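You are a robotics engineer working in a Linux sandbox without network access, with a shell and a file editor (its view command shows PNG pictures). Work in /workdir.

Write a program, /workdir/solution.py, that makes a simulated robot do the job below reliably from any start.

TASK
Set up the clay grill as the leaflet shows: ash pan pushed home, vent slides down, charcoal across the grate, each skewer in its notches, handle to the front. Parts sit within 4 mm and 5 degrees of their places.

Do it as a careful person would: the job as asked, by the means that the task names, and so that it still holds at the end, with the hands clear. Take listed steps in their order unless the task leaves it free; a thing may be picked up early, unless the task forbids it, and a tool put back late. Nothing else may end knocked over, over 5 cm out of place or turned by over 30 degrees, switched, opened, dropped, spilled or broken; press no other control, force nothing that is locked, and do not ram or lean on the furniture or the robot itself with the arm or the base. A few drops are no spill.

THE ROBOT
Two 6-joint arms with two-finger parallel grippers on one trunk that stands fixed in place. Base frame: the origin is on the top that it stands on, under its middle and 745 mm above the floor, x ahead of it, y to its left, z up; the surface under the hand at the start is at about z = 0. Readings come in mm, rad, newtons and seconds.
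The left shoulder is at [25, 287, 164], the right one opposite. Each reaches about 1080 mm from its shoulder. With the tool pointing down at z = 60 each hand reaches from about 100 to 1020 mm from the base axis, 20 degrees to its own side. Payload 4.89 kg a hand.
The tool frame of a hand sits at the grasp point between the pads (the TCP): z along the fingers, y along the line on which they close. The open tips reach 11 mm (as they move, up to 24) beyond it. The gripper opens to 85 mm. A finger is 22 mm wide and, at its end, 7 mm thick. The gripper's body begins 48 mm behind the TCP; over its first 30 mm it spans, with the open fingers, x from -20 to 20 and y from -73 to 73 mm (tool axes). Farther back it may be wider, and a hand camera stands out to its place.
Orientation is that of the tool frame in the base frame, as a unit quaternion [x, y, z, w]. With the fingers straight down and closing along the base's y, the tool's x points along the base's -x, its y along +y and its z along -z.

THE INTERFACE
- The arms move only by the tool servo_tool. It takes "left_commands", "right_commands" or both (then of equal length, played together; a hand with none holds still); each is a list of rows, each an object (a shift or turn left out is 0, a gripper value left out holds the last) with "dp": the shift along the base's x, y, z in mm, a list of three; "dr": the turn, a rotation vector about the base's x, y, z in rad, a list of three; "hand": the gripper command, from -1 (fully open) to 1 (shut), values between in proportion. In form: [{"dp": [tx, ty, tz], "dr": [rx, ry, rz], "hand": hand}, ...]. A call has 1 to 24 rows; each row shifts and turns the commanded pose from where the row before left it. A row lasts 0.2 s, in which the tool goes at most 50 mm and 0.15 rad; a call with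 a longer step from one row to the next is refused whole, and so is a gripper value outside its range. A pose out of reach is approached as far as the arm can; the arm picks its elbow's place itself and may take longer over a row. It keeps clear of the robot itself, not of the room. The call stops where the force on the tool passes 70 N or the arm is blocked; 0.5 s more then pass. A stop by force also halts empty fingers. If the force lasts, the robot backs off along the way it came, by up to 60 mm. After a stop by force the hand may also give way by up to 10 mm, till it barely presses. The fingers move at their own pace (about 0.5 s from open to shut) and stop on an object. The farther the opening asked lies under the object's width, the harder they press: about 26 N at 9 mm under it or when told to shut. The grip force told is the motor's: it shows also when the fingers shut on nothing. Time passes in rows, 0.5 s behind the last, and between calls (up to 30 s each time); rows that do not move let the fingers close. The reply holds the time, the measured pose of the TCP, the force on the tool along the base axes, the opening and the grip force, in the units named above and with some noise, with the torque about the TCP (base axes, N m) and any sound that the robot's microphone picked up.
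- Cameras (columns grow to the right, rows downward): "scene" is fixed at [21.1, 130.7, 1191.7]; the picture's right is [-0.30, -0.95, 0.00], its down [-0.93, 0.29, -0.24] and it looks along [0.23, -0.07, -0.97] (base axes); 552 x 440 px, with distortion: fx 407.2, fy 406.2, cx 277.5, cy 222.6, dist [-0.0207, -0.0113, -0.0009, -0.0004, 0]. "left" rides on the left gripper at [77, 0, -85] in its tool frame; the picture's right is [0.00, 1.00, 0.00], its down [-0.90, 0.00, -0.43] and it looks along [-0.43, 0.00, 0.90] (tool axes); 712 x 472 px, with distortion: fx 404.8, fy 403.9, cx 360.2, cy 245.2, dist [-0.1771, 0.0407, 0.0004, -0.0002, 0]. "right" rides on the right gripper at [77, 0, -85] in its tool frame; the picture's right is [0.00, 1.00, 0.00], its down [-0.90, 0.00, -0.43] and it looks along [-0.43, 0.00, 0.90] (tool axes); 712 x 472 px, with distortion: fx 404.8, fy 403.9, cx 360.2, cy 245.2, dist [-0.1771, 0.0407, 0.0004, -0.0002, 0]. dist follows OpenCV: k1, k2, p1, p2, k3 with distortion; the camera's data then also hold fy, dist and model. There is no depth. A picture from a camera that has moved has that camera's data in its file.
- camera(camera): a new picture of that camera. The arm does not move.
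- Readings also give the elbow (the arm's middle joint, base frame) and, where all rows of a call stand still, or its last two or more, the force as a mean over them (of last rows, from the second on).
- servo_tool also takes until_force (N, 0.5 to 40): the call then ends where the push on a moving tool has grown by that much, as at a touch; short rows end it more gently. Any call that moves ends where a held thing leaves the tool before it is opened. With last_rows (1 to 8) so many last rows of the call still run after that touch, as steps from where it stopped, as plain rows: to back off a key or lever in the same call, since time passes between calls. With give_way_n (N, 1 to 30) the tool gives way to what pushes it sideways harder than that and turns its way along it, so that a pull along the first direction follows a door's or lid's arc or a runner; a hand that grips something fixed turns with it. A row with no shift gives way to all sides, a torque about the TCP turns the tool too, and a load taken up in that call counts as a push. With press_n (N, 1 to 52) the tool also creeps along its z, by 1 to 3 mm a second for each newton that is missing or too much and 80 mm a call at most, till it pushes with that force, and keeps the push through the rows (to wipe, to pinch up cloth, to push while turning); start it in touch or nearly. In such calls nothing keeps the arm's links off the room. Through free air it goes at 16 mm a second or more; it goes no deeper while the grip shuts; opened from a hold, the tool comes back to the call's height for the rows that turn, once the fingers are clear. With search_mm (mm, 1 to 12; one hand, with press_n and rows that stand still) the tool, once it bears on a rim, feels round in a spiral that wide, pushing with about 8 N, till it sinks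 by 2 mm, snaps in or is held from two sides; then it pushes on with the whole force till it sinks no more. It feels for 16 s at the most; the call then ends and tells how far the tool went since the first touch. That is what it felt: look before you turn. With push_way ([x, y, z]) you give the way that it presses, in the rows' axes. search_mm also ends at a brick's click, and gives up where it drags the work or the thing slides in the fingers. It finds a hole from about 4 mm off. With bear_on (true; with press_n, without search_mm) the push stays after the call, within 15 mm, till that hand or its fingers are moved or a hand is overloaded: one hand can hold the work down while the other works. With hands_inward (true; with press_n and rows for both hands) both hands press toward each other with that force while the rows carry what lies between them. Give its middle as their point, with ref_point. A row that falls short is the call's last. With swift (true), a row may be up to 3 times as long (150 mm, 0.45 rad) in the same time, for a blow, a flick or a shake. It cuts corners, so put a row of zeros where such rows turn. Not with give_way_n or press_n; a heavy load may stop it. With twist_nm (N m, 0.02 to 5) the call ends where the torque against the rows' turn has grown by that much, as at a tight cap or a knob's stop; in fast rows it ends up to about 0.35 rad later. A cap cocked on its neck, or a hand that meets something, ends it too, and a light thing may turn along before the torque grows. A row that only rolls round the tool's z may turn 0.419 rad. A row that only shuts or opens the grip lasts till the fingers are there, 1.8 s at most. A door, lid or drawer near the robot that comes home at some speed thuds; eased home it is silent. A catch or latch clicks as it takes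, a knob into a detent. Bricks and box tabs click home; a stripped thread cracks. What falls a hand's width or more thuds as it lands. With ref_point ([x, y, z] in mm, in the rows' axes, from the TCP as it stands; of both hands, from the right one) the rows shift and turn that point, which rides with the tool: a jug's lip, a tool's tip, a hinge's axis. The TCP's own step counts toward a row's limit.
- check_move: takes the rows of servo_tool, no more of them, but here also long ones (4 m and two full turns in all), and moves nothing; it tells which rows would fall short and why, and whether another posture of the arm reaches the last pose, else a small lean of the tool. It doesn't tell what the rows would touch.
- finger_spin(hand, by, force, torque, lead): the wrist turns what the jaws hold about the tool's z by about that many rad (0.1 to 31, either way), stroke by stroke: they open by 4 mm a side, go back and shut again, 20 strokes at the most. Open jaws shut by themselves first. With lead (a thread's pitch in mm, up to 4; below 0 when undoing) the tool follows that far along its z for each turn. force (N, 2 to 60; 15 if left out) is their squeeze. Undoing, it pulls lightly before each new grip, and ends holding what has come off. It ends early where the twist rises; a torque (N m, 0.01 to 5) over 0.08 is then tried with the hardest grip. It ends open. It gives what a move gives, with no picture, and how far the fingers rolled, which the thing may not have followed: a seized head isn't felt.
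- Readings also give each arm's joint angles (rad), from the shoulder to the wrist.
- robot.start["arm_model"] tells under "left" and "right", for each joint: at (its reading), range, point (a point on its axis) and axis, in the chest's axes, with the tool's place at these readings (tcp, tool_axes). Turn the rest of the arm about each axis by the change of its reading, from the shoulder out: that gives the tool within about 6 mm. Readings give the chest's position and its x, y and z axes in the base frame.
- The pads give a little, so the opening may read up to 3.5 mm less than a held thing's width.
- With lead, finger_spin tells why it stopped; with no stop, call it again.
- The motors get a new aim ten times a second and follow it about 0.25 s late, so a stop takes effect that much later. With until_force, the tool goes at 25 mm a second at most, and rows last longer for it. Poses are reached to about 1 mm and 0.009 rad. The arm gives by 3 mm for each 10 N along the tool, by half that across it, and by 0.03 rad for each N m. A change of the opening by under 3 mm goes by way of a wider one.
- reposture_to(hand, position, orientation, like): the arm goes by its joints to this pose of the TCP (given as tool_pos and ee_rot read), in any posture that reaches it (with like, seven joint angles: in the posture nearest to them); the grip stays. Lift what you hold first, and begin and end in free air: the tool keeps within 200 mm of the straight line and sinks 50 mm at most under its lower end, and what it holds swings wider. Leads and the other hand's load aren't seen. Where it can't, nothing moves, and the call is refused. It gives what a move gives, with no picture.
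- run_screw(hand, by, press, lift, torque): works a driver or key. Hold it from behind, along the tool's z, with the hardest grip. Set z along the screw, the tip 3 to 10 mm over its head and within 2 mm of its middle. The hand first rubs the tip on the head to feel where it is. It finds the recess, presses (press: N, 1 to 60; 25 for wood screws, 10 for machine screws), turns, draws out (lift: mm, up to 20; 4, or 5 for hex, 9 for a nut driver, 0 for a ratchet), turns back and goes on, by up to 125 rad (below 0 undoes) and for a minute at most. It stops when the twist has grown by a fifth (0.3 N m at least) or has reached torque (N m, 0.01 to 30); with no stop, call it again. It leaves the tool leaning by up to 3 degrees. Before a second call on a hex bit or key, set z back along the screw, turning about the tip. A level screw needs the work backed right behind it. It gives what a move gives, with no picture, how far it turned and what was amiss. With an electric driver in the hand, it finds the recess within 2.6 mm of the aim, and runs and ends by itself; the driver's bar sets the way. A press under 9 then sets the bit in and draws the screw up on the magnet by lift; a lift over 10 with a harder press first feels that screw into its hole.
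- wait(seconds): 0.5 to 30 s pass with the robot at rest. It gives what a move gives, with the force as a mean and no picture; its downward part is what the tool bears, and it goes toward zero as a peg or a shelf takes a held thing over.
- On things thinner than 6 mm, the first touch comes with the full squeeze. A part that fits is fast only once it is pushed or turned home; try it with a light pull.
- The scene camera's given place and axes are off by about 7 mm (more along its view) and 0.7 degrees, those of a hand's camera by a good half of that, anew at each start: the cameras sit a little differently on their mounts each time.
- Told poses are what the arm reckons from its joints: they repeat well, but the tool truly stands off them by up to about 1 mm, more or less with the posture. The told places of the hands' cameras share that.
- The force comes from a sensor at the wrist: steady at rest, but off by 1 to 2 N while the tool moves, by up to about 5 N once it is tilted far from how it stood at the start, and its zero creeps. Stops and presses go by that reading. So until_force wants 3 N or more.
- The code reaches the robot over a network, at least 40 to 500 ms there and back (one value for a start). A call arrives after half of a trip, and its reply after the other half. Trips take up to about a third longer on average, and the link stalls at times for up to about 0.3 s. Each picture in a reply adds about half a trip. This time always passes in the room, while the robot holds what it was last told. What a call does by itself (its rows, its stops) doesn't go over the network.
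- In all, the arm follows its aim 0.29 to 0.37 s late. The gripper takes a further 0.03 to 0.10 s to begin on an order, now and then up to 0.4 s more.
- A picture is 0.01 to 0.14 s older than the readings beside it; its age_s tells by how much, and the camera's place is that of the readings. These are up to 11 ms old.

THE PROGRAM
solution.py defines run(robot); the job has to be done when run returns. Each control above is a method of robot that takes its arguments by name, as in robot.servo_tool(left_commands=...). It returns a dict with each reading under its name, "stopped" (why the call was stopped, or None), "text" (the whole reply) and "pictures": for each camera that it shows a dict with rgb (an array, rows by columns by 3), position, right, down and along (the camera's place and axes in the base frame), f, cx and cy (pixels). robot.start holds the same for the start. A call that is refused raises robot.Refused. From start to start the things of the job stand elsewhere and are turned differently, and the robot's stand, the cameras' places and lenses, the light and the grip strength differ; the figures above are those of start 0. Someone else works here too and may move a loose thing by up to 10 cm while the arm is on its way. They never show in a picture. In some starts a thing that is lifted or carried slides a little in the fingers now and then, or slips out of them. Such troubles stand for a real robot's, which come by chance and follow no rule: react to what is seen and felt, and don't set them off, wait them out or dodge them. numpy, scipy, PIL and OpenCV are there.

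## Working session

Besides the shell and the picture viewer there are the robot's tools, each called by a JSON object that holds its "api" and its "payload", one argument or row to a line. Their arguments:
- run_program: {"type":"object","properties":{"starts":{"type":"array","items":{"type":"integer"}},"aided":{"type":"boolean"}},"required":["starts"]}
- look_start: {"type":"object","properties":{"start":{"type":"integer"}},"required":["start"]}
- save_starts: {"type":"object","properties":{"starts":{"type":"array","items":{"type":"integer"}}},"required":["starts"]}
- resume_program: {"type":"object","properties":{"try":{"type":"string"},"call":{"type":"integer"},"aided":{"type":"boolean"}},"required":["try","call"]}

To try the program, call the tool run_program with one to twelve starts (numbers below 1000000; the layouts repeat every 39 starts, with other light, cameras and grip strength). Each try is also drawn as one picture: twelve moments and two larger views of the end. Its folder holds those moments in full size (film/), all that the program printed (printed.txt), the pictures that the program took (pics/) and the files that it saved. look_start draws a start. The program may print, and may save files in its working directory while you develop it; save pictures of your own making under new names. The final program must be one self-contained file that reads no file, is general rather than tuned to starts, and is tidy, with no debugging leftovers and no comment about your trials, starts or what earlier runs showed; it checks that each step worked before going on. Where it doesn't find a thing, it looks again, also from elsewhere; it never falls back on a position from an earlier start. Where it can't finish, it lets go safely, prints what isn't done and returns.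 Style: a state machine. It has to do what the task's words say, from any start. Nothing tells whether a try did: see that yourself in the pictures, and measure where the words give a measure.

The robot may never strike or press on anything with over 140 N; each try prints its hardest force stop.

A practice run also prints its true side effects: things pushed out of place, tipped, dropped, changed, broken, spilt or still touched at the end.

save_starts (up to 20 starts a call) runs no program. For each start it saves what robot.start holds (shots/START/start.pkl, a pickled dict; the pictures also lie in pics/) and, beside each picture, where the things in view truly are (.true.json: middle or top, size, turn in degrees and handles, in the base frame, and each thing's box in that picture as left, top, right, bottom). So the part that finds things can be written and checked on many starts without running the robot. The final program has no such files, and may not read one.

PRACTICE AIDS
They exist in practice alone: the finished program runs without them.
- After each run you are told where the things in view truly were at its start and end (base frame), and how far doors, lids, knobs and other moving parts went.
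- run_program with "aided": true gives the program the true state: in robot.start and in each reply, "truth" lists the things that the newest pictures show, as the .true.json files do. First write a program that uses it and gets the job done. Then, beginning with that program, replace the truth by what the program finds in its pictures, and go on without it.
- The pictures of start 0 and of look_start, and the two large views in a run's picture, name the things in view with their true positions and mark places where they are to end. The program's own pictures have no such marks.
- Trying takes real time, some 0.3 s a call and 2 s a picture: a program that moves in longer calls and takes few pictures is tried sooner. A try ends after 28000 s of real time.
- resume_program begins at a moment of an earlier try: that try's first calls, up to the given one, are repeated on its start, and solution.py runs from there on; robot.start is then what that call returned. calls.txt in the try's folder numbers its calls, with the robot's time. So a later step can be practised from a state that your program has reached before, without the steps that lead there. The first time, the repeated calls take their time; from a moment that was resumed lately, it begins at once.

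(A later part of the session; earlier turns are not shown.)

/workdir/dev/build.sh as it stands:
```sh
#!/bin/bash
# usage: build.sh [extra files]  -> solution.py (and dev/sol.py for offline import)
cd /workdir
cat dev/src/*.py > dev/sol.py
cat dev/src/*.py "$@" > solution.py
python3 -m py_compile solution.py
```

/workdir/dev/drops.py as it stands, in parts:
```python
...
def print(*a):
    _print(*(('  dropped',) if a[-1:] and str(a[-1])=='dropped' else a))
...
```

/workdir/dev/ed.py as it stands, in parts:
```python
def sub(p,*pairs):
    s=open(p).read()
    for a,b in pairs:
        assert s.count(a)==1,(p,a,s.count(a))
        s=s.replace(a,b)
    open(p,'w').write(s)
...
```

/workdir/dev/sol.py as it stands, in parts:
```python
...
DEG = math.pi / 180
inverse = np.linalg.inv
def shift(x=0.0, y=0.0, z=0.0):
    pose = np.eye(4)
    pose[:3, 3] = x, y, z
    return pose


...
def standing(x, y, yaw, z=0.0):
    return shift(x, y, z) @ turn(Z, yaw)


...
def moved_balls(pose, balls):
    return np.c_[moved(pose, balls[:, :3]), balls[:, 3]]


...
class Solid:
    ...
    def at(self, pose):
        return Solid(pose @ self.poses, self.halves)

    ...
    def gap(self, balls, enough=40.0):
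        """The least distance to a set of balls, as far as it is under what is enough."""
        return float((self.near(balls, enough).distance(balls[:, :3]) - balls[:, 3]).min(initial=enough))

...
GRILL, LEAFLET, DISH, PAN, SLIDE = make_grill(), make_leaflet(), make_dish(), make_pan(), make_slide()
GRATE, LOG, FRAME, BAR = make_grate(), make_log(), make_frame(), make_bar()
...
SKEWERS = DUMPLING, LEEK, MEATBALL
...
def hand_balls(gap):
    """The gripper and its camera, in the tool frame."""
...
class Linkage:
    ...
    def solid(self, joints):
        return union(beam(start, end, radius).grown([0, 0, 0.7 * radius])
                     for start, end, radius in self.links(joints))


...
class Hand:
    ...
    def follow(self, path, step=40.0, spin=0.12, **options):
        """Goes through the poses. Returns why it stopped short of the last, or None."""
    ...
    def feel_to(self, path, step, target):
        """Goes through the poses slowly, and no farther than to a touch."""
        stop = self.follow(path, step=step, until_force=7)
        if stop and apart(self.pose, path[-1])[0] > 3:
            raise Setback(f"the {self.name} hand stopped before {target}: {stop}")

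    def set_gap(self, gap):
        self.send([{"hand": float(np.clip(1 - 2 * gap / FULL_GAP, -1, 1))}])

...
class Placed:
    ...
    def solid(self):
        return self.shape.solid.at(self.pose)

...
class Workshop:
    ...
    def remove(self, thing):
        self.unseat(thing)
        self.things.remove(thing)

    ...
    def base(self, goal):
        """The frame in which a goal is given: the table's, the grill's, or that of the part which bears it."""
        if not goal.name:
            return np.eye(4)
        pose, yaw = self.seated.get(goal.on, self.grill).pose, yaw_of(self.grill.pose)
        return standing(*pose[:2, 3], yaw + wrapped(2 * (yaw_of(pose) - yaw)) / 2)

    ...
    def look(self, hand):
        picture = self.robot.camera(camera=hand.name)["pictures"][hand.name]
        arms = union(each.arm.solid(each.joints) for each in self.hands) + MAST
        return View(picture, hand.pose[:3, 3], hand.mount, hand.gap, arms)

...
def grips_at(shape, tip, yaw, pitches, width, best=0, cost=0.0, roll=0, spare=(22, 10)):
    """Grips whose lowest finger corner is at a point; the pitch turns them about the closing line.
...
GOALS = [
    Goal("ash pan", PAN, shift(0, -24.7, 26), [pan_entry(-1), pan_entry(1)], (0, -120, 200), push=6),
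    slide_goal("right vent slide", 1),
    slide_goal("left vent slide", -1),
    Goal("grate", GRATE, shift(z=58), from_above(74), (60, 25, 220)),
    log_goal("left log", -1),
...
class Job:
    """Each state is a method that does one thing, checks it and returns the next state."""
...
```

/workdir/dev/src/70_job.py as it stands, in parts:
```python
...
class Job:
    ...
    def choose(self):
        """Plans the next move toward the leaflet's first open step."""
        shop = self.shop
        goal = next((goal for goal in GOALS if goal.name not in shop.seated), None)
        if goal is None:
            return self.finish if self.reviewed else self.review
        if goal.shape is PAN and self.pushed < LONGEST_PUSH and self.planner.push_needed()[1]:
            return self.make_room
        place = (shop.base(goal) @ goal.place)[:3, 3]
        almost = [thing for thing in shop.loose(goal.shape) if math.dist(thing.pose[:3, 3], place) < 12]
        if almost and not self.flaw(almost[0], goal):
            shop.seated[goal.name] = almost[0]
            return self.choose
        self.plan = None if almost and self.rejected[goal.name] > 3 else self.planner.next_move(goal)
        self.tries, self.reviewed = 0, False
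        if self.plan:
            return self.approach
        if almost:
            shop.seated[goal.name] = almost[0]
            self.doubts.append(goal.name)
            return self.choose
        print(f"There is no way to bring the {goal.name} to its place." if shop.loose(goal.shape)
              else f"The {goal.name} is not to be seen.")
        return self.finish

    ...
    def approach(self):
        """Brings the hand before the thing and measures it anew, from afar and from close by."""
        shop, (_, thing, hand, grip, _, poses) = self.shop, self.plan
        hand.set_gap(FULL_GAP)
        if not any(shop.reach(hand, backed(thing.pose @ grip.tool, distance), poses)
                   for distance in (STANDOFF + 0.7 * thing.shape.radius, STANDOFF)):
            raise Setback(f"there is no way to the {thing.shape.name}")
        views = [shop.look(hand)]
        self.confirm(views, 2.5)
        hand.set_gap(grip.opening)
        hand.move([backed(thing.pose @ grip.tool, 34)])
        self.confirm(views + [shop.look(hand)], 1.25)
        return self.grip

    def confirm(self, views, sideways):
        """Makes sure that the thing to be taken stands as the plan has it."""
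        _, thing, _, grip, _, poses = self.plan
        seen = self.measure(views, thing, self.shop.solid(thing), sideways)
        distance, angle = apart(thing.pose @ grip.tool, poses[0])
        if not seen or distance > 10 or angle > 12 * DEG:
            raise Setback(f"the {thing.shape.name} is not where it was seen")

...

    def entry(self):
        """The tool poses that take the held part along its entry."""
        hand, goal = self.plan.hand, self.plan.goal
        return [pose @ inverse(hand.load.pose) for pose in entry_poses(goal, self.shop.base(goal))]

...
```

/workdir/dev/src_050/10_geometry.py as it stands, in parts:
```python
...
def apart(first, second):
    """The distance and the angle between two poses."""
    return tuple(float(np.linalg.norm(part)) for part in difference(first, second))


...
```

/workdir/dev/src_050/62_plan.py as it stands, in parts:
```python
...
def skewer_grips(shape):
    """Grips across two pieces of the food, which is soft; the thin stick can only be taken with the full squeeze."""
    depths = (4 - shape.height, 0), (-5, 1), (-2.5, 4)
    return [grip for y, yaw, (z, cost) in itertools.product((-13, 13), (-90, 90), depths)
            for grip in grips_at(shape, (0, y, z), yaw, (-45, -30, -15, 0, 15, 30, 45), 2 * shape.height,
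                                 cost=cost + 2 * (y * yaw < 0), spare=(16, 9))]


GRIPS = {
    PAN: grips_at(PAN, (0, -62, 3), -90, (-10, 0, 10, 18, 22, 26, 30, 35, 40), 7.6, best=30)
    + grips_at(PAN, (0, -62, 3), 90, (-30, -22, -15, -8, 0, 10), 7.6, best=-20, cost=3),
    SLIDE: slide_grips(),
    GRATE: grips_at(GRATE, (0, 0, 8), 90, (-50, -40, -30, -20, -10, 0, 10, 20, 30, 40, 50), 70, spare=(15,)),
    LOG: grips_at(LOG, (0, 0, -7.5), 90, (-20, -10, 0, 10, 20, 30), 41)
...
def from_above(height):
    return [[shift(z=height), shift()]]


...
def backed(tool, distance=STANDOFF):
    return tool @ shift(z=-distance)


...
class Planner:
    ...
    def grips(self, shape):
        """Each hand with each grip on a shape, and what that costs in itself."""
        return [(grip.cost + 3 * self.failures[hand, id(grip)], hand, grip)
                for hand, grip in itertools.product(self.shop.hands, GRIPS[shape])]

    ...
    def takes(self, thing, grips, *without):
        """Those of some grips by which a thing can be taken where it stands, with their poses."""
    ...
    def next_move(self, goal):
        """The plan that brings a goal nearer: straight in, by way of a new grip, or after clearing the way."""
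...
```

```bash
cd /workdir; cat dev/src/62_plan.py
```

```text
# -------------------------------------------------------------------------------- grips and goals

Grip = namedtuple("Grip", "tool width opening release cost")
Goal = namedtuple("Goal", "name shape place entries seen_from push short on nudge",
                  defaults=(None, 5.0, 3.5, None, 0.0))
Plan = namedtuple("Plan", "cost thing hand grip goal poses")
STANDOFF, LIFT = 70.0, 22.0
SIDESTEPS = [(0, 0)] + [far * turn(Z, way * math.pi / 4)[:2, 0] for far in (12, 28) for way in range(8)]


def grips_at(shape, tip, yaw, pitches, width, best=0, cost=0.0, roll=0, spare=(22, 10)):
    """Grips whose lowest finger corner is at a point; the pitch turns them about the closing line.

    With yaw 0 they close along y, the camera on the side of -x, and a pitch above 0 leans the
    hand toward +x. A grip costs more the less the camera sees of the part in it.
    """
    grips, release = [], width + (3.6 if shape is LOG else 5)
    for pitch, extra in itertools.product(pitches, spare):
        lean, opening = pitch * DEG, min(width + extra, FULL_GAP)
        corner = 4 + 7 * (math.cos(lean) + abs(math.sin(lean)))
        tool = (shift(*tip) @ turn(Z, yaw * DEG) @ turn(X, roll * DEG) @ shift(z=corner) @ turn(Y, lean)
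                @ DOWN @ shift(z=11 - tip_reach(width)))
        if shape.solid.gap(moved_balls(tool, hand_balls(opening))) > 1.5:
            price = cost + abs(pitch - best) / 10 + 2 * (extra != spare[0])
            grips += [Grip(spin @ tool, width, opening, release, price) for spin in shape.turns]
    return grips


def slide_grips():
    """Grips on the tab, by which the slide can go in, and others, by which it can be set elsewhere or upright."""
    grips = []
    for z, cost in ((8, 0), (19, 2)):
        grips += grips_at(SLIDE, (7, 0, z), 0, (-15, -8, 0, 7, 13, 20, 30, 35), 10, 12, cost, spare=(18, 10))
        grips += grips_at(SLIDE, (7, 0, z), 180, (-30, -20, -10, 0, 8, 15), 10, -15, cost + 3, spare=(18, 10))
    for yaw, way in ((0, 1), (180, -1)):
        steep = way * np.array([45, 60, 75, 90])
        grips += grips_at(SLIDE, (4, 0, 14), yaw, steep, 10, cost=4, spare=(14,))
        grips += grips_at(SLIDE, (-13.5, 0, 17), yaw, -steep, 50, cost=6, spare=(14,))
    for y, yaw in itertools.product((-18, 18), (-90, 90)):
        grips += grips_at(SLIDE, (-13.5, y, 22), yaw, (0, 20, -20, *steep, *-steep), 3, cost=6, spare=(14,))
    return grips


def skewer_grips(shape):
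    """Grips across two pieces of the food, which is soft; the thin stick can only be taken with the full squeeze."""
    depths = (4 - shape.height, 0), (-5, 1), (-2.5, 4)
    return [grip for y, yaw, (z, cost) in itertools.product((-13, 13), (-90, 90), depths)
            for grip in grips_at(shape, (0, y, z), yaw, (-45, -30, -15, 0, 15, 30, 45), 2 * shape.height,
                                 cost=cost + 2 * (y * yaw < 0), spare=(16, 9))]


GRIPS = {
    PAN: grips_at(PAN, (0, -62, 3), -90, (-10, 0, 10, 18, 22, 26, 30, 35, 40), 7.6, best=30)
    + grips_at(PAN, (0, -62, 3), 90, (-30, -22, -15, -8, 0, 10), 7.6, best=-20, cost=3),
    SLIDE: slide_grips(),
    GRATE: grips_at(GRATE, (0, 0, 8), 90, (-50, -40, -30, -20, -10, 0, 10, 20, 30, 40, 50), 70, spare=(15,)),
    LOG: grips_at(LOG, (0, 0, -7.5), 90, (-20, -10, 0, 10, 20, 30), 41)
    + grips_at(LOG, (0, 0, -13), 90, (-45, -30, -15, 0, 15, 30, 45), 41)
    + grips_at(LOG, (0, 0, -3.5), 90, (0,), 41, cost=12, spare=(22, 6))
    + [grip for roll in (-30, 30)
       for grip in grips_at(LOG, (0, 0, -1), 90, (-20, 0, 20), 35.6, cost=3, roll=roll, spare=(10,))],
    FRAME: [grip for side in (-1, 1)
            for grip in grips_at(FRAME, (-24 * side, -60.5, 3.5), 90 - 90 * side, (0,), 22)],
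    BAR: [grip for x, cost in ((-22, 0), (22, 1), (-44, 3), (44, 4))
          for grip in grips_at(BAR, (x, 0, 2.5), 0, (-20, 0, 12, 24, 34), 12, 5, cost, spare=(18, 10))],
    **{shape: skewer_grips(shape) for shape in SKEWERS},
}


# The shut fingers beside the leaflet's left or right edge, half way up.
PUSH_GAP = 10.0
PUSHES = {side: grips_at(LEAFLET, (side * (223.5 + PUSH_GAP), -1, 125), 90, (-35, -25, -15), 0, spare=(0,))
          for side in (-1, 1)}


# A toppled slide that the hand can't set quite upright is let go tipped, but so that it falls onto its foot.
TIPS = {SLIDE: [shift(z=7) @ turn(axis, 18 * DEG) for axis in (X, -X, Y, -Y)]}


def from_above(height):
    return [[shift(z=height), shift()]]


def slide_goal(name, side):
    entries = [[shift(8 * side, 0, 54), shift(z=46), shift()]]
    return Goal(name, SLIDE, standing(140.5 * side, 0, (1 - side) * math.pi / 2, 30), entries, (120 * side, 0, 200))


def log_goal(name, side):
    """An outer log is let down tipped a little about its inner edge, which keeps the knuckles off the rim.

    It is let go wide of its place and then nudged there, or the opening finger would shove the grate by its rib.
    """
    edge = shift(55.7 * side, 0, 64)
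    tipped = shift(3 * side) @ edge @ turn(Y, -3.5 * DEG * side) @ inverse(edge)
    return Goal(name, LOG, shift(66 * side, 0, 81.8), [[shift(z=70) @ tipped, tipped]], (-66 * side or 70, 0, 200),
                short=8, nudge=-4.5 * side)


def pan_entry(side):
    """The slot is hardly wider than the pan: one corner goes in first and rests on its wall, then the other."""
    corner = (72, -8, 5), (72, 7, 5), (77, 7, 5), (77, 8, 0)
    return [*(standing(side * x, depth - 67.5, side * yaw * DEG, 5) @ shift(-75 * side, -47.3)
              for x, depth, yaw in corner), shift(0, -95, 5), shift(0, -25, 2), shift(z=1.5)]


# The leaflet's steps in order. Places are in the grill's frame: x to the right from its front, y back.
GOALS = [
    Goal("ash pan", PAN, shift(0, -24.7, 26), [pan_entry(-1), pan_entry(1)], (0, -120, 200), push=6),
    slide_goal("right vent slide", 1),
    slide_goal("left vent slide", -1),
    Goal("grate", GRATE, shift(z=58), from_above(74), (60, 25, 220)),
    log_goal("left log", -1),
    log_goal("right log", 1),
    log_goal("middle log", 0),
    Goal("rim frame", FRAME, shift(z=103), from_above(30), (70, 90, 220), short=10.3),
    *(Goal(name + " bar", BAR, shift(0, y, 119), from_above(28), (0, -2 * y, 200), short=5.5, on="rim frame")
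      for name, y in (("back", 55), ("front", -55))),
    *(Goal(shape.name, shape, shift(x, 0, 130), from_above(30), (-1.6 * x or 100, 0, 190), push=3.5, short=5)
      for shape, x in zip(SKEWERS, (-66, 0, 66))),
]

# Where nothing loose may stand while a part goes in, in the grill's frame.
LANES = {PAN: box(92, (-250, -68), (22, 130)), SLIDE: doubled(box((125, 178), 40, (24, 130)))}


def entry_poses(goal, base):
    """The part's poses from the first point of its entry to its place."""
    return [base @ step @ goal.place for step in goal.entries[0]]


def fits(gap, grip):
    """Whether the fingers' gap is that of a grip on its thing."""
    return max(grip.width - 3.5, 1) < gap < grip.width + 2


def backed(tool, distance=STANDOFF):
    return tool @ shift(z=-distance)


def lift_off(arm, solid, thing, grip):
    """The tool poses on which a thing comes clear: straight up or, under an overhang, aside first; or None."""
    tool, skin = thing.pose @ grip.tool, moved_balls(thing.pose, thing.shape.skin)
    space = Space(arm, solid, None, [grip.width], moved_balls(inverse(tool), skin))
    best, most = None, -2.5
    for x, y in SIDESTEPS:
        rise = next((z for z in np.arange(LIFT, 120, 10) if solid.gap(moved_balls(shift(x, y, z), skin)) > 8), LIFT)
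        way = [step @ tool for step in (shift(z=4), shift(x, y, 4), shift(x, y, rise))]
        room = space.least(stepwise(way, 4), most)
        if room > most + 0.5:
            best, most = way, room
        if most > 2:
            break
    return best


def pick_room(arm, solid, thing, grip):
    """The free room of a grip on a thing, and the tool poses that belong to it."""
    tool = thing.pose @ grip.tool
    poses = [tool, backed(tool, 15), backed(tool, 40), shift(z=LIFT) @ tool, backed(tool)]
    room = Space(arm, solid, None, (grip.width, grip.opening)).least(poses[:4])
    if room > 0:
        room = min(room, Space(arm, solid + thing.solid(), None, (FULL_GAP,)).clearance(poses[4]))
    return room, poses


def place_room(arm, solid, loose, grip, goal, base):
    """The free room for a grip on the way into a goal; the part itself only minds loose things."""
    parts = entry_poses(goal, base)
    parts[-1] = shift(z=goal.short - 1 if goal.name and goal.short > 5 else 0) @ parts[-1]
    way = stepwise(parts, 35)[::-1]
    poses = [part @ grip.tool for part in way] + [backed(parts[-1] @ grip.tool)]
    room = Space(arm, solid, None, (grip.width, grip.release)).least(poses, -3.0)
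    return min(room, *(loose.gap(moved_balls(part, goal.shape.balls)) for part in way)), poses


def crowding(room):
    """The cost of having little room."""
    return 12 / (1 + room)


class Planner:
    """Chooses the part, the hand and the grip for a goal, or a move that makes it possible."""

    def __init__(self, shop):
        self.shop = shop
        self.failures = Counter()

    def shun(self, plan):
        """Makes a grip that has failed dearer."""
        self.failures[plan.hand, id(plan.grip)] += 1

    def grips(self, shape):
        """Each hand with each grip on a shape, and what that costs in itself."""
        return [(grip.cost + 3 * self.failures[hand, id(grip)], hand, grip)
                for hand, grip in itertools.product(self.shop.hands, GRIPS[shape])]

    def bother(self, hand, poses):
        """The cost of keeping the other arm clear while a hand goes through some poses; None where it can't be."""
        joints = next(self.shop.parks(self.shop.other(hand), [poses[0], *poses[-2:]]), None)
        return None if joints is None else 4 * (joints[0] > PARKS[0][0])

    def takes(self, thing, grips, *without):
        """Those of some grips by which a thing can be taken where it stands, with their poses."""
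        solid = self.shop.room(thing, *without)
        for cost, hand, grip in grips:
            room, poses = pick_room(hand.arm, solid, thing, grip)
            if room > 1.5 and (bother := self.bother(hand, poses)) is not None:
                blind = solid.crossed(moved(poses[2], CAMERA_MOUNT[:3, 3]), poses[0][None, :3, 3])[0]
                yield cost + crowding(room) + bother + 3 * blind, hand, grip, poses

    def puts(self, thing, hand, grip, goal, *without):
        """The ways in which a grip can bring a thing to a goal: cost, turned goal and poses."""
        shop = self.shop
        solid, base = shop.room(thing, *without), shop.base(goal)
        loose = MAST + union(other.solid() for other in shop.loose() if other not in (thing, *without))
        for spin, entry in itertools.product(thing.shape.turns, goal.entries):
            turned = goal._replace(place=goal.place @ spin, entries=[entry])
            room, poses = place_room(hand.arm, solid, loose, grip, turned, base)
            if room > 0.5 and (bother := self.bother(hand, poses)) is not None:
                yield crowding(room) + bother, turned, poses

    def plans(self, thing, takes, goal):
        for cost, hand, grip, first in takes:
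            for more, turned, second in self.puts(thing, hand, grip, goal):
                swing = np.abs(hand.arm.solve(first[0]) - hand.arm.solve(second[0])).max()
                yield Plan(cost + more + swing / 4, thing, hand, grip, turned, first)

    def cheapest(self, plans):
        """The cheapest plan for which there is a way to carry the thing."""
        for plan in sorted(plans, key=lambda plan: plan.cost)[:12]:
            arm, solid = plan.hand.arm, self.shop.room(plan.thing)
            load = moved_balls(inverse(plan.grip.tool), plan.thing.shape.balls)
            hover = entry_poses(plan.goal, self.shop.base(plan.goal))[0] @ plan.grip.tool
            if self.shop.in_slot(plan.thing):
                return plan
            lift = lift_off(arm, solid, plan.thing, plan.grip)
            if lift and Space(arm, solid, None, [plan.grip.width], load).route(lift[-1], hover):
                return plan
        return None

    def direct(self, things, goal):
        return self.cheapest(plan for thing in things
                             for plan in self.plans(thing, self.takes(thing, self.grips(thing.shape)), goal))

    def spots(self, thing, near):
        """Goals on free places of the table, the nearest first."""
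        shop, shape = self.shop, thing.shape
        lanes = union(lane for part, lane in LANES.items() if part is not shape and shop.loose(part))
        taken = (shop.solid(thing) + union(dish.solid() for dish in shop.all(DISH)) + MAST + shop.unknown
                 + lanes.at(shop.grill.pose))
        (x0, y0), (x1, y1) = (200, shop.extent[0, 1]), shop.extent[1] - (60, 0)
        points = itertools.product(np.arange(x0, x1, 40), np.arange(y0, y1, 40))
        for x, y in sorted(points, key=lambda point: math.dist(point, near[:2])):
            for yaw in np.arange(0, 360 // len(shape.turns), 30) * DEG:
                pose = standing(x, y, yaw, shape.height)
                balls = moved_balls(pose, shape.balls)
                inside = ((balls[:, :2] > (x0, y0)) & (balls[:, :2] < (x1, y1))).all()
                if inside and taken.gap(balls) > 20:
                    tips = [pose @ tip @ inverse(pose) for tip in TIPS.get(shape, ()) if thing.pose[2, 2] < 0.7]
                    yield Goal(None, shape, pose, [[shift(z=25) @ way, way] for way in (shift(), *tips)], short=10)

    def detour(self, thing, takes, goal=None):
        """A plan that sets a thing down where it is out of the way, or from where it can go to a goal."""
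        takes = sorted(takes, key=lambda take: take[0])
        seating = sorted((cost + more, hand.name, id(grip), hand, grip)
                         for cost, hand, grip in (self.grips(thing.shape) if goal else ())
                         for more, *_ in self.puts(thing, hand, grip, goal))
        seating = [(cost, hand, grip) for cost, _, _, hand, grip in seating]
        if not takes or goal and not seating:
            return None
        found = []
        for spot in self.spots(thing, thing.pose[:3, 3]):
            later = next(self.takes(Placed(thing.shape, spot.place), seating or self.grips(thing.shape), thing), None)
            plan = later and next(self.plans(thing, takes, spot), None)
            if plan:
                found.append(plan._replace(cost=plan.cost + later[0]))
            if len(found) == 25:
                break
        return self.cheapest(found)

    def blockers(self, thing, goal):
        """The loose things without which a thing could be taken and brought to its goal."""
        shop, grips = self.shop, self.grips(thing.shape)
        others = [other for other in shop.loose() if other is not thing and other.shape in GRIPS]
        places = thing.pose[:3, 3], entry_poses(goal, shop.grill.pose)[0][:3, 3]
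        others.sort(key=lambda other: min(math.dist(other.pose[:3, 3], place) for place in places))

        def works(without):
            return any(self.takes(thing, grips, *without)) and any(
                any(self.puts(thing, hand, grip, goal, *without)) for _, hand, grip in grips)

        if not works(others):
            return []
        for other in others[::-1]:
            if works([each for each in others if each is not other]):
                others.remove(other)
        return others

    def push_needed(self):
        """The side from which the leaflet has to be pushed to leave the ash pan's lane, and how far."""
        grill, leaflet = self.shop.grill, self.shop.leaflet
        side = math.copysign(1, moved(inverse(leaflet.pose), grill.pose[:3, 3])[0])
        lane = LANES[PAN].at(inverse(leaflet.pose) @ grill.pose)
        return side, next((far for far in range(0, 60, 3)
                           if lane.gap(moved_balls(shift(-side * far), LEAFLET.balls)) > 0), 60)

    def next_move(self, goal):
        """The plan that brings a goal nearer: straight in, by way of a new grip, or after clearing the way."""
        things = self.shop.loose(goal.shape)
        places = [(self.shop.grill.pose @ each.place)[:2, 3] for each in GOALS if each.shape is goal.shape]
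        things = [thing for thing in things
                  if any(math.dist(thing.pose[:2, 3], place) < 70 for place in places)] or things
        plan = self.direct(things, goal)
        for thing in things:
            plan = plan or self.detour(thing, self.takes(thing, self.grips(thing.shape)), goal)
        for thing in things:
            for other in () if plan else self.blockers(thing, goal):
                plan = plan or self.detour(other, self.takes(other, self.grips(other.shape)))
        return plan

    def set_down(self, plan):
        """A plan that brings the thing in the hand to a free place on the table."""
        hand, thing = plan.hand, plan.thing
        grip = plan.grip._replace(tool=inverse(hand.load.pose))
        for spot in self.spots(thing, hand.pose[:3, 3]):
            for _, goal, poses in self.puts(thing, hand, grip, spot):
                if self.shop.space(hand, PARKS[1]).route(hand.aim, poses[-2]):
                    return plan._replace(goal=goal)
        return None
```

```bash
cd /workdir/dev; ls *.py | tr '\n' ' '; echo; sed -n 80,100p debug.py | cut -c1-200; sed -n '/def set_gap/,/def holds/p' src/40_hand.py; sed -n '/def follow/,/def set_gap/p' src/40_hand.py | head -50
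```

```text
base.py c1.py c2.py c3.py cases.py d1.py d2.py d3.py debug.py dims.py drops.py e1.py e2.py e3.py e4.py e5.py e6.py e7.py ed.py exp_log.py exp_stick.py fin.py fitlib.py g1.py grid.py h1.py h2.py h3.py h4.py h5.py h6.py h7.py h8.py h9.py k1.py k2.py l1.py l2.py lay.py leafs.py lf.py lf2.py lf3.py lf4.py lf5.py lf6.py lg.py lg2.py m1.py misplace.py mont.py mv.py mv2.py n1.py n2.py n3.py n4.py n5.py n6.py o1.py only.py ortho.py p1.py p2.py p3.py p4.py pl.py q1.py q2.py r1.py r2.py r3.py rect.py rlib.py s1.py s2.py s3.py s4.py sim.py slidetest.py sol.py solution_clean_050.py suspect.py t1.py t2.py t29.py t3.py t38.py t_self.py top.py unused.py v1.py v2.py v3.py v4.py v5.py v6.py v7.py v8.py v9.py var_a.py var_b.py var_base.py var_c.py var_weak.py vlib.py w1.py w2.py w3.py w4.py w5.py w6.py 
for _n in 'survey find_grill calibrate find_front find_parts inspect sweep make_room sight_grill free_hand choose approach grip carry align seat release verify recover let_go review second_look finish
    if hasattr(Job,_n): _wrap(_n)
def _quiet(name):
    f=getattr(Job,name)
    def g(*a):
        _D['quiet']=1
        try: return f(*a)
        finally: _D['quiet']=0
    setattr(Job,name,g)
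_quiet('hunt');_quiet('search')
_lose=Job.lose
def _lose2(job,t): _D['lead']=(t.shape.name,t.pose.copy());_lose(job,t)
Job.lose=_lose2
def run(robot):
    _D['job']=Job(_Robot(robot));_D['job'].run();print('calls',_D['calls'],'pics',_D['n'],'time',_D['t'],'cpu',_time.process_time())
    def set_gap(self, gap):
        self.send([{"hand": float(np.clip(1 - 2 * gap / FULL_GAP, -1, 1))}])

    def pinch(self, width):
        """Closes the fingers on soft food, just so far that they hold it without a dent."""
        for gap in width - np.arange(0.8, 3.4, 0.5):
            self.set_gap(gap + 6)
            self.set_gap(gap)
            if self.squeeze > 2.4:
                break

    def is_at(self, joints):
        return np.abs(joints - self.joints).max() < 0.1

    def holds(self):
    def follow(self, path, step=40.0, spin=0.12, **options):
        """Goes through the poses. Returns why it stopped short of the last, or None."""
        poses = [self.aim]
        for goal in path:
            start = poses[-1]
            distance, angle = apart(start, goal)
            count = max(1, math.ceil(distance / step), math.ceil(angle / spin))
            poses += [between(start, goal, (i + 1) / count) for i in range(count)]
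        for first in range(0, len(poses) - 1, 24):
            part = poses[first:first + 25]
            steps = [difference(*pair) for pair in zip(part, part[1:])]
            stop = self.send([{"dp": dp.tolist(), "dr": dr.tolist()} for dp, dr in steps], **options)
            distance, angle = apart(self.pose, part[-1])
            if stop or distance > 6 or angle > 0.06:
                self.aim = self.pose
                return stop or "the arm fell short"
            self.aim = part[-1]
        return None

    def move(self, path, **options):
        """Goes through the poses, where nothing should be in the way."""
        stop = self.follow(path, **options)
        if stop:
            raise Setback(f"the {self.name} hand stopped on its way: {stop}")
        step, spin = difference(self.aim, self.pose)
        aim = turn(spin * (np.abs(spin) > 0.009), 1) @ self.aim
        aim[:3, 3] = self.aim[:3, 3] + step * (np.abs(step) > 1.0)
        self.aim = aim

    def feel_to(self, path, step, target):
        """Goes through the poses slowly, and no farther than to a touch."""
        stop = self.follow(path, step=step, until_force=7)
        if stop and apart(self.pose, path[-1])[0] > 3:
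            raise Setback(f"the {self.name} hand stopped before {target}: {stop}")

    def set_gap(self, gap):
```

```bash
cd /workdir/dev; export OMP_NUM_THREADS=1 OPENBLAS_NUM_THREADS=1
cat > dr.py <<'E'
from sol import *
np.set_printoptions(precision=1,suppress=True,linewidth=170)
G=GRILL.solid;R=GRATE.solid.at(shift(z=58))
for tip in (-0.5,-1.5):
  for roll in (0,3,6,10,15):
    for pitch in (0,):
      g=[grips_at(LOG,(0,0,tip),90,(pitch,),41,roll=r,spare=(7,))[0] for r in (roll,-roll)]
      out=[]
      for dx,yaw in ((-6,0),(-3,0),(0,0),(0,8),(3,0),(6,0),(10,0)):
        P=standing(66+dx,0,yaw*DEG,81.8)
        best=max(g,key=lambda g:G.gap(moved_balls(P@g.tool,hand_balls(48))))
        out.append('%5.1f/%4.1f'%tuple(min(S.gap(moved_balls(P@best.tool,hand_balls(o))) for o in (41,48)) for S in (G,R)))
      print(tip,roll,' '.join(out))
E
python3 dr.py
```

```text
-0.5 0   3.6/ 1.4   3.3/ 2.4   3.3/ 3.4   3.3/ 3.0   1.0/ 5.3  -2.0/ 7.7  -6.0/11.2
-0.5 3   6.4/ 0.1   5.7/ 1.0   4.7/ 2.0   4.4/ 1.6   1.7/ 4.2  -1.3/ 6.8  -5.3/ 9.8
-0.5 6   9.4/-1.1   8.3/-0.5   5.4/ 0.9   5.2/ 0.3   2.4/ 3.4  -0.6/ 6.2  -4.6/ 8.1
-0.5 10  12.6/-2.5   9.6/-2.4   6.6/-0.2   6.3/-0.9   3.6/ 2.7   0.6/ 3.9  -3.4/ 5.9
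-0.5 15  14.3/-4.7  11.3/-3.3   8.3/-0.3   8.0/-1.0   5.3/ 0.5   2.3/ 0.9  -1.7/ 3.5
-1.5 0   2.6/ 0.4   2.3/ 1.4   2.3/ 2.5   2.3/ 2.1   1.0/ 4.6  -2.0/ 7.2  -6.0/10.8
-1.5 3   5.5/-0.8   4.7/-0.0   4.6/ 1.3   4.4/ 0.8   1.7/ 3.7  -1.3/ 6.4  -5.3/ 9.0
-1.5 6   8.5/-2.0   7.4/-1.5   5.4/ 0.3   5.2/-0.4   2.4/ 3.0  -0.6/ 5.4  -4.6/ 7.3
-1.5 10  12.5/-3.4   9.6/-3.4   6.6/-0.4   6.3/-1.2   3.6/ 2.5   0.6/ 2.9  -3.4/ 5.1
-1.5 15  14.3/-4.7  11.3/-3.3   8.3/-0.7   8.0/-1.0   5.3/-0.5   2.3/-0.0  -1.7/ 2.9
```

```bash
cd /workdir/dev; export OMP_NUM_THREADS=1 OPENBLAS_NUM_THREADS=1
cat only.py misplace.py | cut -c1-220
python3 - <<'E'
from ed import *
sub('src/62_plan.py',
('''Grip = namedtuple("Grip", "tool width opening release cost")''','''Grip = namedtuple("Grip", "tool width opening release cost lifts", defaults=(True,))'''),
('''    **{shape: skewer_grips(shape) for shape in SKEWERS},
}

''','''    **{shape: skewer_grips(shape) for shape in SKEWERS},
}

# Between the grate's rib and the rim only the fingertips reach a log: enough to slide it, not to lift it.
DRAGS = {LOG: [grip._replace(lifts=False) for roll in (0, -3, 3, -6, 6) for tip, cost in ((-2, 0), (-1, 4))
               for grip in grips_at(LOG, (0, 0, tip), 90, (0,), 41, cost=cost, roll=roll, spare=(7,))]}
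'''),
('''    def grips(self, shape):
        """Each hand with each grip on a shape, and what that costs in itself."""
        return [(grip.cost + 3 * self.failures[hand, id(grip)], hand, grip)
                for hand, grip in itertools.product(self.shop.hands, GRIPS[shape])]
''','''    def grips(self, shape, choice=GRIPS):
        """Each hand with each grip on a shape, and what that costs in itself."""
        return [(grip.cost + 3 * self.failures[hand, id(grip)], hand, grip)
                for hand, grip in itertools.product(self.shop.hands, choice.get(shape, ()))]
'''),
('''    def spots(self, thing, near):
''','''    def drag(self, thing, goal):
        """A plan that slides a thing the last bit to its place."""
        goal = goal._replace(entries=from_above(0), short=0, nudge=0)
        plans = [plan for plan in self.plans(thing, self.takes(thing, self.grips(thing.shape, DRAGS)), goal)
                 if apart(thing.pose, self.shop.base(goal) @ plan.goal.place)[1] < 20 * DEG]
        return min(plans, key=lambda plan: plan.cost, default=None)

    def spots(self, thing, near):
'''))
sub('src/70_job.py',
('''        self.plan = None if almost and self.rejected[goal.name] > 3 else self.planner.next_move(goal)
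        self.tries, self.reviewed = 0, False
''','''        self.plan, self.tries, self.reviewed = None, 0, False
        if not almost or self.rejected[goal.name] <= 3:
            self.plan = almost and self.planner.drag(almost[0], goal) or self.planner.next_move(goal)
'''),
('''        self.confirm(views + [shop.look(hand)], 1.25)
        return self.grip
''','''        self.confirm(views + [shop.look(hand)], 1.25)
        return self.grip if grip.lifts else self.drag
'''),
('''    def entry(self):
''','''    def drag(self):
        """Takes the part lightly between the fingertips and slides it to its place."""
        shop, (_, thing, hand, grip, goal, _) = self.shop, self.plan
        tool = thing.pose @ grip.tool
        hand.feel_to([backed(tool, 28), tool], 5, "the " + thing.shape.name)
        hand.set_gap(grip.width - 3)
        hand.follow([shop.base(goal) @ goal.place @ grip.tool], step=1.5, spin=0.03, until_force=6)
        shop.remove(thing)
        return self.release

    def entry(self):
'''))
E
sed -i "s/approach grip carry/approach grip drag carry/" debug.py; ./build.sh; grep -n "def apart" -A5 src/10_geometry.py
```

```text
del GOALS[1:7]


del GOALS[7:]
del GOALS[0:3]
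_off={'left log':shift(0,4.6),'right log':shift(7,0),'middle log':shift(0,-4.6)}
_entry=Job.entry
def _entry2(job):
    g=job.plan.goal;e=_entry(job)
    if g.name in _off and not job.rejected[g.name]:
        B=job.shop.base(g);return [B@_off[g.name]@inverse(B)@p for p in e]
    return e
Job.entry=_entry2
66:def apart(first, second):
67-    """The distance and the angle between two poses."""
68-    return tuple(float(np.linalg.norm(part)) for part in difference(first, second))
69-
70-
71-def between(start, end, share):
```

```bash
cd /workdir/dev; cat > misplace2.py <<'E'


del GOALS[7:]
del GOALS[0:3]
_off={'left log':standing(-66,0,8*DEG)@shift(66),'right log':shift(-2,4.6),'middle log':standing(4,-2,-9*DEG)}
_entry=Job.entry
def _entry2(job):
    g=job.plan.goal;e=_entry(job)
    if g.name in _off and not job.rejected[g.name]:
        B=job.shop.base(g);return [B@_off[g.name]@inverse(B)@p for p in e]
    return e
Job.entry=_entry2
E
./build.sh dev/debug.py dev/misplace2.py
```

```text
(no output)
```

{"api": "run_program", "payload": {
  "starts": [120,117,107,121],
  "aided": true
}}

```text
start 120: the program ran to its end; ended at 449 s after 229 calls; force stops 0; side effects: none; picture: runs/052_start120/film.png
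truly, at the start (base frame, mm): clay grill middle [445.0, -158.0, 58.0], turned -87.0 degrees; ash pan middle [236.0, -131.0, 15.0], turned 17.0 degrees; fire grate middle [179.0, 98.0, 11.0], turned -111.0 degrees; charcoal log middle [264.0, -442.0, 18.0], turned 14.0 degrees; charcoal log middle [217.0, -331.0, 18.0], turned -41.0 degrees; charcoal log middle [179.0, -551.0, 18.0], turned -178.0 degrees; vent slide middle [315.0, -283.0, 22.0], turned -85.0 degrees; vent slide middle [485.0, -360.0, 22.0], turned 108.0 degrees; rim frame middle [368.0, 167.0, 13.0], turned -87.0 degrees; notched bar middle [522.0, 151.0, 8.0], turned -88.0 degrees; notched bar middle [670.0, -415.0, 8.0], turned -128.0 degrees; dumpling skewer middle [428.0, -547.0, 18.0], turned -72.0 degrees; leek skewer middle [444.0, -596.0, 16.0], turned -72.0 degrees; meatball skewer middle [412.0, -497.0, 18.0], turned -72.0 degrees; leaflet middle [691.0, 53.0, 133.0], turned -88.0 degrees; square dish middle [429.0, -546.0, 6.0], turned -72.0 degrees
truly, at the end (base frame, mm): clay grill middle [445.0, -158.0, 58.0], turned -87.0 degrees; ash pan middle [236.0, -131.0, 15.0], turned 17.0 degrees; fire grate middle [445.0, -157.0, 69.0], turned -87.0 degrees; charcoal log middle [450.0, -224.0, 82.0], turned 93.0 degrees; charcoal log middle [442.0, -92.0, 82.0], turned -86.0 degrees; charcoal log middle [445.0, -158.0, 82.0], turned -88.0 degrees; vent slide middle [315.0, -283.0, 22.0], turned -85.0 degrees; vent slide middle [485.0, -360.0, 22.0], turned 108.0 degrees; rim frame middle [368.0, 167.0, 13.0], turned -87.0 degrees; notched bar middle [522.0, 151.0, 8.0], turned -88.0 degrees; notched bar middle [670.0, -415.0, 8.0], turned -128.0 degrees; dumpling skewer middle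 [428.0, -547.0, 18.0], turned -72.0 degrees; leek skewer middle [444.0, -596.0, 16.0], turned -72.0 degrees; meatball skewer middle [412.0, -497.0, 18.0], turned -72.0 degrees; pine panel middle [406.0, 550.0, 78.0], turned -90.0 degrees; maple panel middle [355.0, 550.0, 78.0], turned -90.0 degrees
Setback: the left log lies 1 mm and 7 degrees off its place
Setback: the log is not where it was seen
Setback: the right log lies 4 mm and 0 degrees off its place
Setback: the middle log lies 5 mm and 9 degrees off its place
The grill is set up.
calls 229 pics 65 time 448.9 cpu 43.481024845

start 117: the program ran to its end; ended at 431 s after 223 calls; force stops 0; side effects: none; picture: runs/052_start117/film.png
truly, at the start (base frame, mm): clay grill middle [445.0, -33.0, 58.0], turned 81.0 degrees; ash pan middle [262.0, -55.0, 15.0], turned -90.0 degrees; fire grate middle [204.0, 316.0, 11.0], turned -94.0 degrees; charcoal log middle [112.0, 114.0, 18.0], turned -3.0 degrees; charcoal log middle [104.0, -136.0, 18.0], turned -131.0 degrees; charcoal log middle [195.0, -212.0, 18.0], turned -174.0 degrees; vent slide middle [335.0, -239.0, 22.0], turned -97.0 degrees; vent slide middle [434.0, -221.0, 22.0], turned 110.0 degrees; rim frame middle [372.0, 269.0, 13.0], turned 92.0 degrees; notched bar middle [518.0, 331.0, 8.0], turned -91.0 degrees; notched bar middle [615.0, -309.0, 8.0], turned -108.0 degrees; dumpling skewer middle [318.0, -376.0, 18.0], turned -86.0 degrees; leek skewer middle [341.0, -484.0, 12.0], turned -119.0 degrees; meatball skewer middle [315.0, -324.0, 18.0], turned -86.0 degrees; leaflet middle [649.0, 230.0, 133.0], turned -90.0 degrees; square dish middle [319.0, -376.0, 6.0], turned -86.0 degrees
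truly, at the end (base frame, mm): clay grill middle [445.0, -33.0, 58.0], turned 81.0 degrees; ash pan middle [262.0, -55.0, 15.0], turned -90.0 degrees; fire grate middle [446.0, -34.0, 69.0], turned 82.0 degrees; charcoal log middle [453.0, 32.0, 82.0], turned 81.0 degrees; charcoal log middle [434.0, -100.0, 82.0], turned -98.0 degrees; charcoal log middle [444.0, -32.0, 82.0], turned -99.0 degrees; vent slide middle [335.0, -239.0, 22.0], turned -97.0 degrees; vent slide middle [434.0, -221.0, 22.0], turned 110.0 degrees; rim frame middle [372.0, 269.0, 13.0], turned 92.0 degrees; notched bar middle [518.0, 331.0, 8.0], turned -91.0 degrees; notched bar middle [615.0, -309.0, 8.0], turned -108.0 degrees; dumpling skewer middle [318.0, -376.0, 18.0], turned -86.0 degrees; leek skewer middle [341.0, -484.0, 12.0], turned -119.0 degrees; meatball skewer middle [315.0, -324.0, 18.0], turned -86.0 degrees; pine panel middle [401.0, 700.0, 78.0], turned -90.0 degrees; pine panel middle [357.0, 700.0, 78.0], turned -90.0 degrees
Setback: the left log lies 7 mm and 8 degrees off its place
Setback: the right log lies 7 mm and 1 degrees off its place
Setback: the middle log lies 3 mm and 10 degrees off its place
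The grill is set up.
calls 223 pics 59 time 430.5 cpu 44.739394098

start 107: the program ran to its end; ended at 446 s after 265 calls; force stops 0; side effects: none; picture: runs/052_start107/film.png
truly, at the start (base frame, mm): clay grill middle [480.0, -286.0, 58.0], turned -89.0 degrees; ash pan middle [273.0, -270.0, 15.0], turned -104.0 degrees; fire grate middle [256.0, -44.0, 11.0], turned -102.0 degrees; charcoal log middle [242.0, -431.0, 18.0], turned -157.0 degrees; charcoal log middle [124.0, -540.0, 18.0], turned 134.0 degrees; charcoal log middle [204.0, -678.0, 18.0], turned -89.0 degrees; vent slide middle [330.0, -447.0, 22.0], turned -60.0 degrees; vent slide middle [432.0, -477.0, 22.0], turned 117.0 degrees; rim frame middle [425.0, 62.0, 13.0], turned -91.0 degrees; notched bar middle [551.0, 143.0, 8.0], turned 90.0 degrees; notched bar middle [666.0, -385.0, 8.0], turned -73.0 degrees; dumpling skewer middle [422.0, -609.0, 18.0], turned -85.0 degrees; leek skewer middle [438.0, -712.0, 12.0], turned -134.0 degrees; meatball skewer middle [417.0, -557.0, 18.0], turned -85.0 degrees; leaflet middle [699.0, -20.0, 133.0], turned -90.0 degrees
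truly, at the end (base frame, mm): clay grill middle [480.0, -287.0, 58.0], turned -89.0 degrees; ash pan middle [273.0, -270.0, 15.0], turned -104.0 degrees; fire grate middle [480.0, -285.0, 69.0], turned -89.0 degrees; charcoal log middle [481.0, -353.0, 82.0], turned -89.0 degrees; charcoal log middle [480.0, -287.0, 82.0], turned -89.0 degrees; charcoal log middle [479.0, -222.0, 82.0], turned 91.0 degrees; vent slide middle [330.0, -447.0, 22.0], turned -60.0 degrees; vent slide middle [432.0, -477.0, 22.0], turned 117.0 degrees; rim frame middle [425.0, 62.0, 13.0], turned -91.0 degrees; notched bar middle [551.0, 143.0, 8.0], turned 90.0 degrees; notched bar middle [666.0, -385.0, 8.0], turned -73.0 degrees; dumpling skewer middle [422.0, -609.0, 18.0], turned -85.0 degrees; leek skewer middle [438.0, -712.0, 12.0], turned -134.0 degrees; meatball skewer middle [417.0, -557.0, 18.0], turned -85.0 degrees; pine panel middle [406.0, 450.0, 78.0], turned -90.0 degrees; pine panel middle [450.0, 450.0, 78.0], turned -90.0 degrees
Setback: the left log lies 3 mm and 8 degrees off its place
Setback: the right log lies 5 mm and 1 degrees off its place
Moved: the left log lies 5 mm and 2 degrees off its place
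Setback: the middle log lies 4 mm and 9 degrees off its place
The grill is set up.
calls 265 pics 69 time 446.0 cpu 46.482644827

start 121: the program ran to its end; ended at 366 s after 212 calls; force stops 0; side effects: none; picture: runs/052_start121/film.png
truly, at the start (base frame, mm): clay grill middle [460.0, 30.0, 58.0], turned -87.0 degrees; ash pan middle [275.0, 77.0, 15.0], turned -80.0 degrees; fire grate middle [213.0, 316.0, 11.0], turned -118.0 degrees; charcoal log middle [122.0, -106.0, 18.0], turned 65.0 degrees; charcoal log middle [297.0, -88.0, 18.0], turned -84.0 degrees; charcoal log middle [207.0, -254.0, 18.0], turned 72.0 degrees; vent slide middle [317.0, -193.0, 22.0], turned -95.0 degrees; vent slide middle [470.0, -188.0, 22.0], turned 113.0 degrees; rim frame middle [458.0, 378.0, 13.0], turned -90.0 degrees; notched bar middle [557.0, 330.0, 8.0], turned -90.0 degrees; notched bar middle [606.0, -159.0, 8.0], turned -68.0 degrees; dumpling skewer middle [413.0, -349.0, 18.0], turned -72.0 degrees; leek skewer middle [429.0, -398.0, 16.0], turned -72.0 degrees; meatball skewer middle [397.0, -299.0, 18.0], turned -72.0 degrees; leaflet middle [683.0, 242.0, 133.0], turned -92.0 degrees; square dish middle [415.0, -348.0, 6.0], turned -72.0 degrees
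truly, at the end (base frame, mm): clay grill middle [460.0, 30.0, 58.0], turned -87.0 degrees; ash pan middle [275.0, 77.0, 15.0], turned -80.0 degrees; fire grate middle [461.0, 32.0, 69.0], turned -87.0 degrees; charcoal log middle [464.0, -36.0, 82.0], turned 93.0 degrees; charcoal log middle [457.0, 98.0, 82.0], turned -86.0 degrees; charcoal log middle [459.0, 30.0, 82.0], turned 93.0 degrees; vent slide middle [317.0, -193.0, 22.0], turned -95.0 degrees; vent slide middle [470.0, -188.0, 22.0], turned 113.0 degrees; rim frame middle [458.0, 378.0, 13.0], turned -90.0 degrees; notched bar middle [557.0, 330.0, 8.0], turned -90.0 degrees; notched bar middle [606.0, -159.0, 8.0], turned -68.0 degrees; dumpling skewer middle [413.0, -349.0, 18.0], turned -72.0 degrees; leek skewer middle [429.0, -398.0, 16.0], turned -72.0 degrees; meatball skewer middle [397.0, -299.0, 18.0], turned -72.0 degrees
Setback: the left log lies 1 mm and 8 degrees off its place
Setback: the right log lies 4 mm and 0 degrees off its place
Setback: the middle log lies 4 mm and 9 degrees off its place
The grill is set up.
calls 212 pics 58 time 366.1 cpu 44.154128682
```

```bash
cd /workdir; for s in 120 117 107 121; do echo "== $s"; grep -E "PLAN log|Setback|VERIFY|Moved|MOVED.*(grate|grill m)" runs/052_start$s/log.txt | sed -E 's/ x \[[^]]*\]//; s/cpu.*//' | cut -c1-130; done
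```

```text
== 120
    VERIFY grate [-0.2 -0.3  0.8] [-0.2  0.1  0. ]
[56 t=138] PLAN log at [ 216.1 -330.9   17.8] -> left log right lean 20 open 63 cost 5.4 
Setback: the left log lies 1 mm and 7 degrees off its place
[89 t=198] PLAN log at [441.9 -92.9  82.1] -> left log right lean 0 open 48 cost 11.4 
    VERIFY left log [0.4 0.6 1.9] [0.3 0.2 0.8]
[106 t=227] PLAN log at [ 264.3 -444.2   17.8] -> right log right lean 20 open 63 cost 5.9 
Setback: the log is not where it was seen
[124 t=259] PLAN log at [ 325.2 -430.5   17.8] -> right log right lean 0 open 63 cost 3.4 
Setback: the right log lies 4 mm and 0 degrees off its place
[155 t=313] PLAN log at [ 452.  -221.3   82.1] -> right log right lean 0 open 48 cost 11.5 
    VERIFY right log [-0.3  0.9  0.4] [0.1 0.2 0.1]
[171 t=335] PLAN log at [ 179.1 -550.4   17.4] -> middle log right lean 30 open 63 cost 7.3 
Setback: the middle log lies 5 mm and 9 degrees off its place
[203 t=391] PLAN log at [ 444.2 -162.7   81.7] -> middle log right lean 6 open 48 cost 8.8 
    VERIFY middle log [0.1 0.1 0.8] [ 0.2  0.1 -0.2]
== 117
    VERIFY grate [-0.2 -1.2  0.8] [-0.  0. -0.]
[61 t=146] PLAN log at [ 104.6 -135.6   17.8] -> left log right lean 0 open 63 cost 3.4 
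Setback: the left log lies 7 mm and 8 degrees off its place
[97 t=208] PLAN log at [441.6 -96.7  82.9] -> left log left lean 0 open 48 cost 7.5 
    VERIFY left log [0.9 0.1 0.3] [-0.1  0.1  0.4]
[116 t=244] PLAN log at [112.3 115.5  17.8] -> right log left lean 0 open 63 cost 3.5 
Setback: the right log lies 7 mm and 1 degrees off its place
[147 t=294] PLAN log at [448.2  31.5  82.8] -> right log right lean 0 open 48 cost 7.5 
    VERIFY right log [-0.9  0.5  0.9] [-0.2  0.1 -0.2]
[166 t=326] PLAN log at [ 194.7 -209.9   17.8] -> middle log right lean 0 open 63 cost 3.9 
Setback: the middle log lies 3 mm and 10 degrees off its place
[197 t=380] PLAN log at [447.  -30.1  81.4] -> middle log left lean 6 open 48 cost 8.4 
    VERIFY middle log [0.4 0.3 0.8] [ 0.   0.  -0.1]
== 107
    VERIFY grate [ 1.1 -0.   1.9] [ 0.3  0.  -0.1]
[54 t=128] PLAN log at [ 202.4 -678.4   17.8] -> left log right lean 0 open 63 cost 3.6 
Setback: the left log lies 3 mm and 8 degrees off its place
[87 t=181] PLAN log at [ 476.5 -221.4   83.2] -> left log right lean 0 open 48 cost 5.6 
    VERIFY left log [0.6 0.3 1.8] [0.1 0.1 0.5]
[103 t=200] PLAN log at [ 241.1 -430.3   17.8] -> [ 280.  -655.6] right lean 30 open 45.6 cost 9.2 
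[124 t=237] PLAN log at [ 280.  -655.6   17.8] -> right log right lean 0 open 63 cost 3.6 
Setback: the right log lies 5 mm and 1 degrees off its place
[155 t=282] PLAN log at [ 486.2 -350.4   82.1] -> right log right lean 3 open 48 cost 11.6 
    VERIFY right log [-0.4  1.2  2.8] [ 0.1  0.2 -0.4]
Moved: the left log lies 5 mm and 2 degrees off its place
[176 t=311] PLAN log at [ 478.8 -216.9   80.7] -> left log right lean 6 open 48 cost 8.2 
    VERIFY left log [ 1.3 -0.1  2.2] [ 0.1 -0.  -0.4]
[193 t=334] PLAN log at [ 122.8 -541.1   17.8] -> [ 240.  -615.6] right lean 30 open 45.6 cost 10.8 
[212 t=370] PLAN log at [ 240.  -615.6   17.8] -> middle log right lean 10 open 63 cost 5.3 
Setback: the middle log lies 4 mm and 9 degrees off its place
[242 t=415] PLAN log at [ 479.2 -291.1   82.2] -> middle log right lean 3 open 48 cost 10.1 
    VERIFY middle log [ 0.3 -0.1  1.7] [-0.   0.1 -0.1]
== 121
    VERIFY grate [0.4 0.6 0.4] [ 0.2  0.1 -0. ]
[56 t=123] PLAN log at [296.8 -89.   17.8] -> left log left lean 0 open 63 cost 3.3 
Setback: the left log lies 1 mm and 8 degrees off its place
[87 t=169] PLAN log at [457.4  94.7  82. ] -> left log left lean 0 open 48 cost 8.8 
    VERIFY left log [0.8 0.3 0.4] [ 0.  -0.2  0.5]
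[104 t=194] PLAN log at [ 122.5 -106.4   17.8] -> right log left lean 0 open 63 cost 3.3 
Setback: the right log lies 4 mm and 0 degrees off its place
[139 t=251] PLAN log at [466.8 -33.4  81.9] -> right log left lean 0 open 48 cost 11.2 
    VERIFY right log [-0.1  1.   0.9] [-0.1  0.  -0.1]
[155 t=270] PLAN log at [ 206.3 -254.5   17.8] -> middle log right lean 10 open 63 cost 4.8 
Setback: the middle log lies 4 mm and 9 degrees off its place
[188 t=328] PLAN log at [459.8  25.7  82.2] -> middle log right lean 3 open 48 cost 8.7 
    VERIFY middle log [-0.4 -0.6  0.4] [-0.1  0.2  0.2]
```

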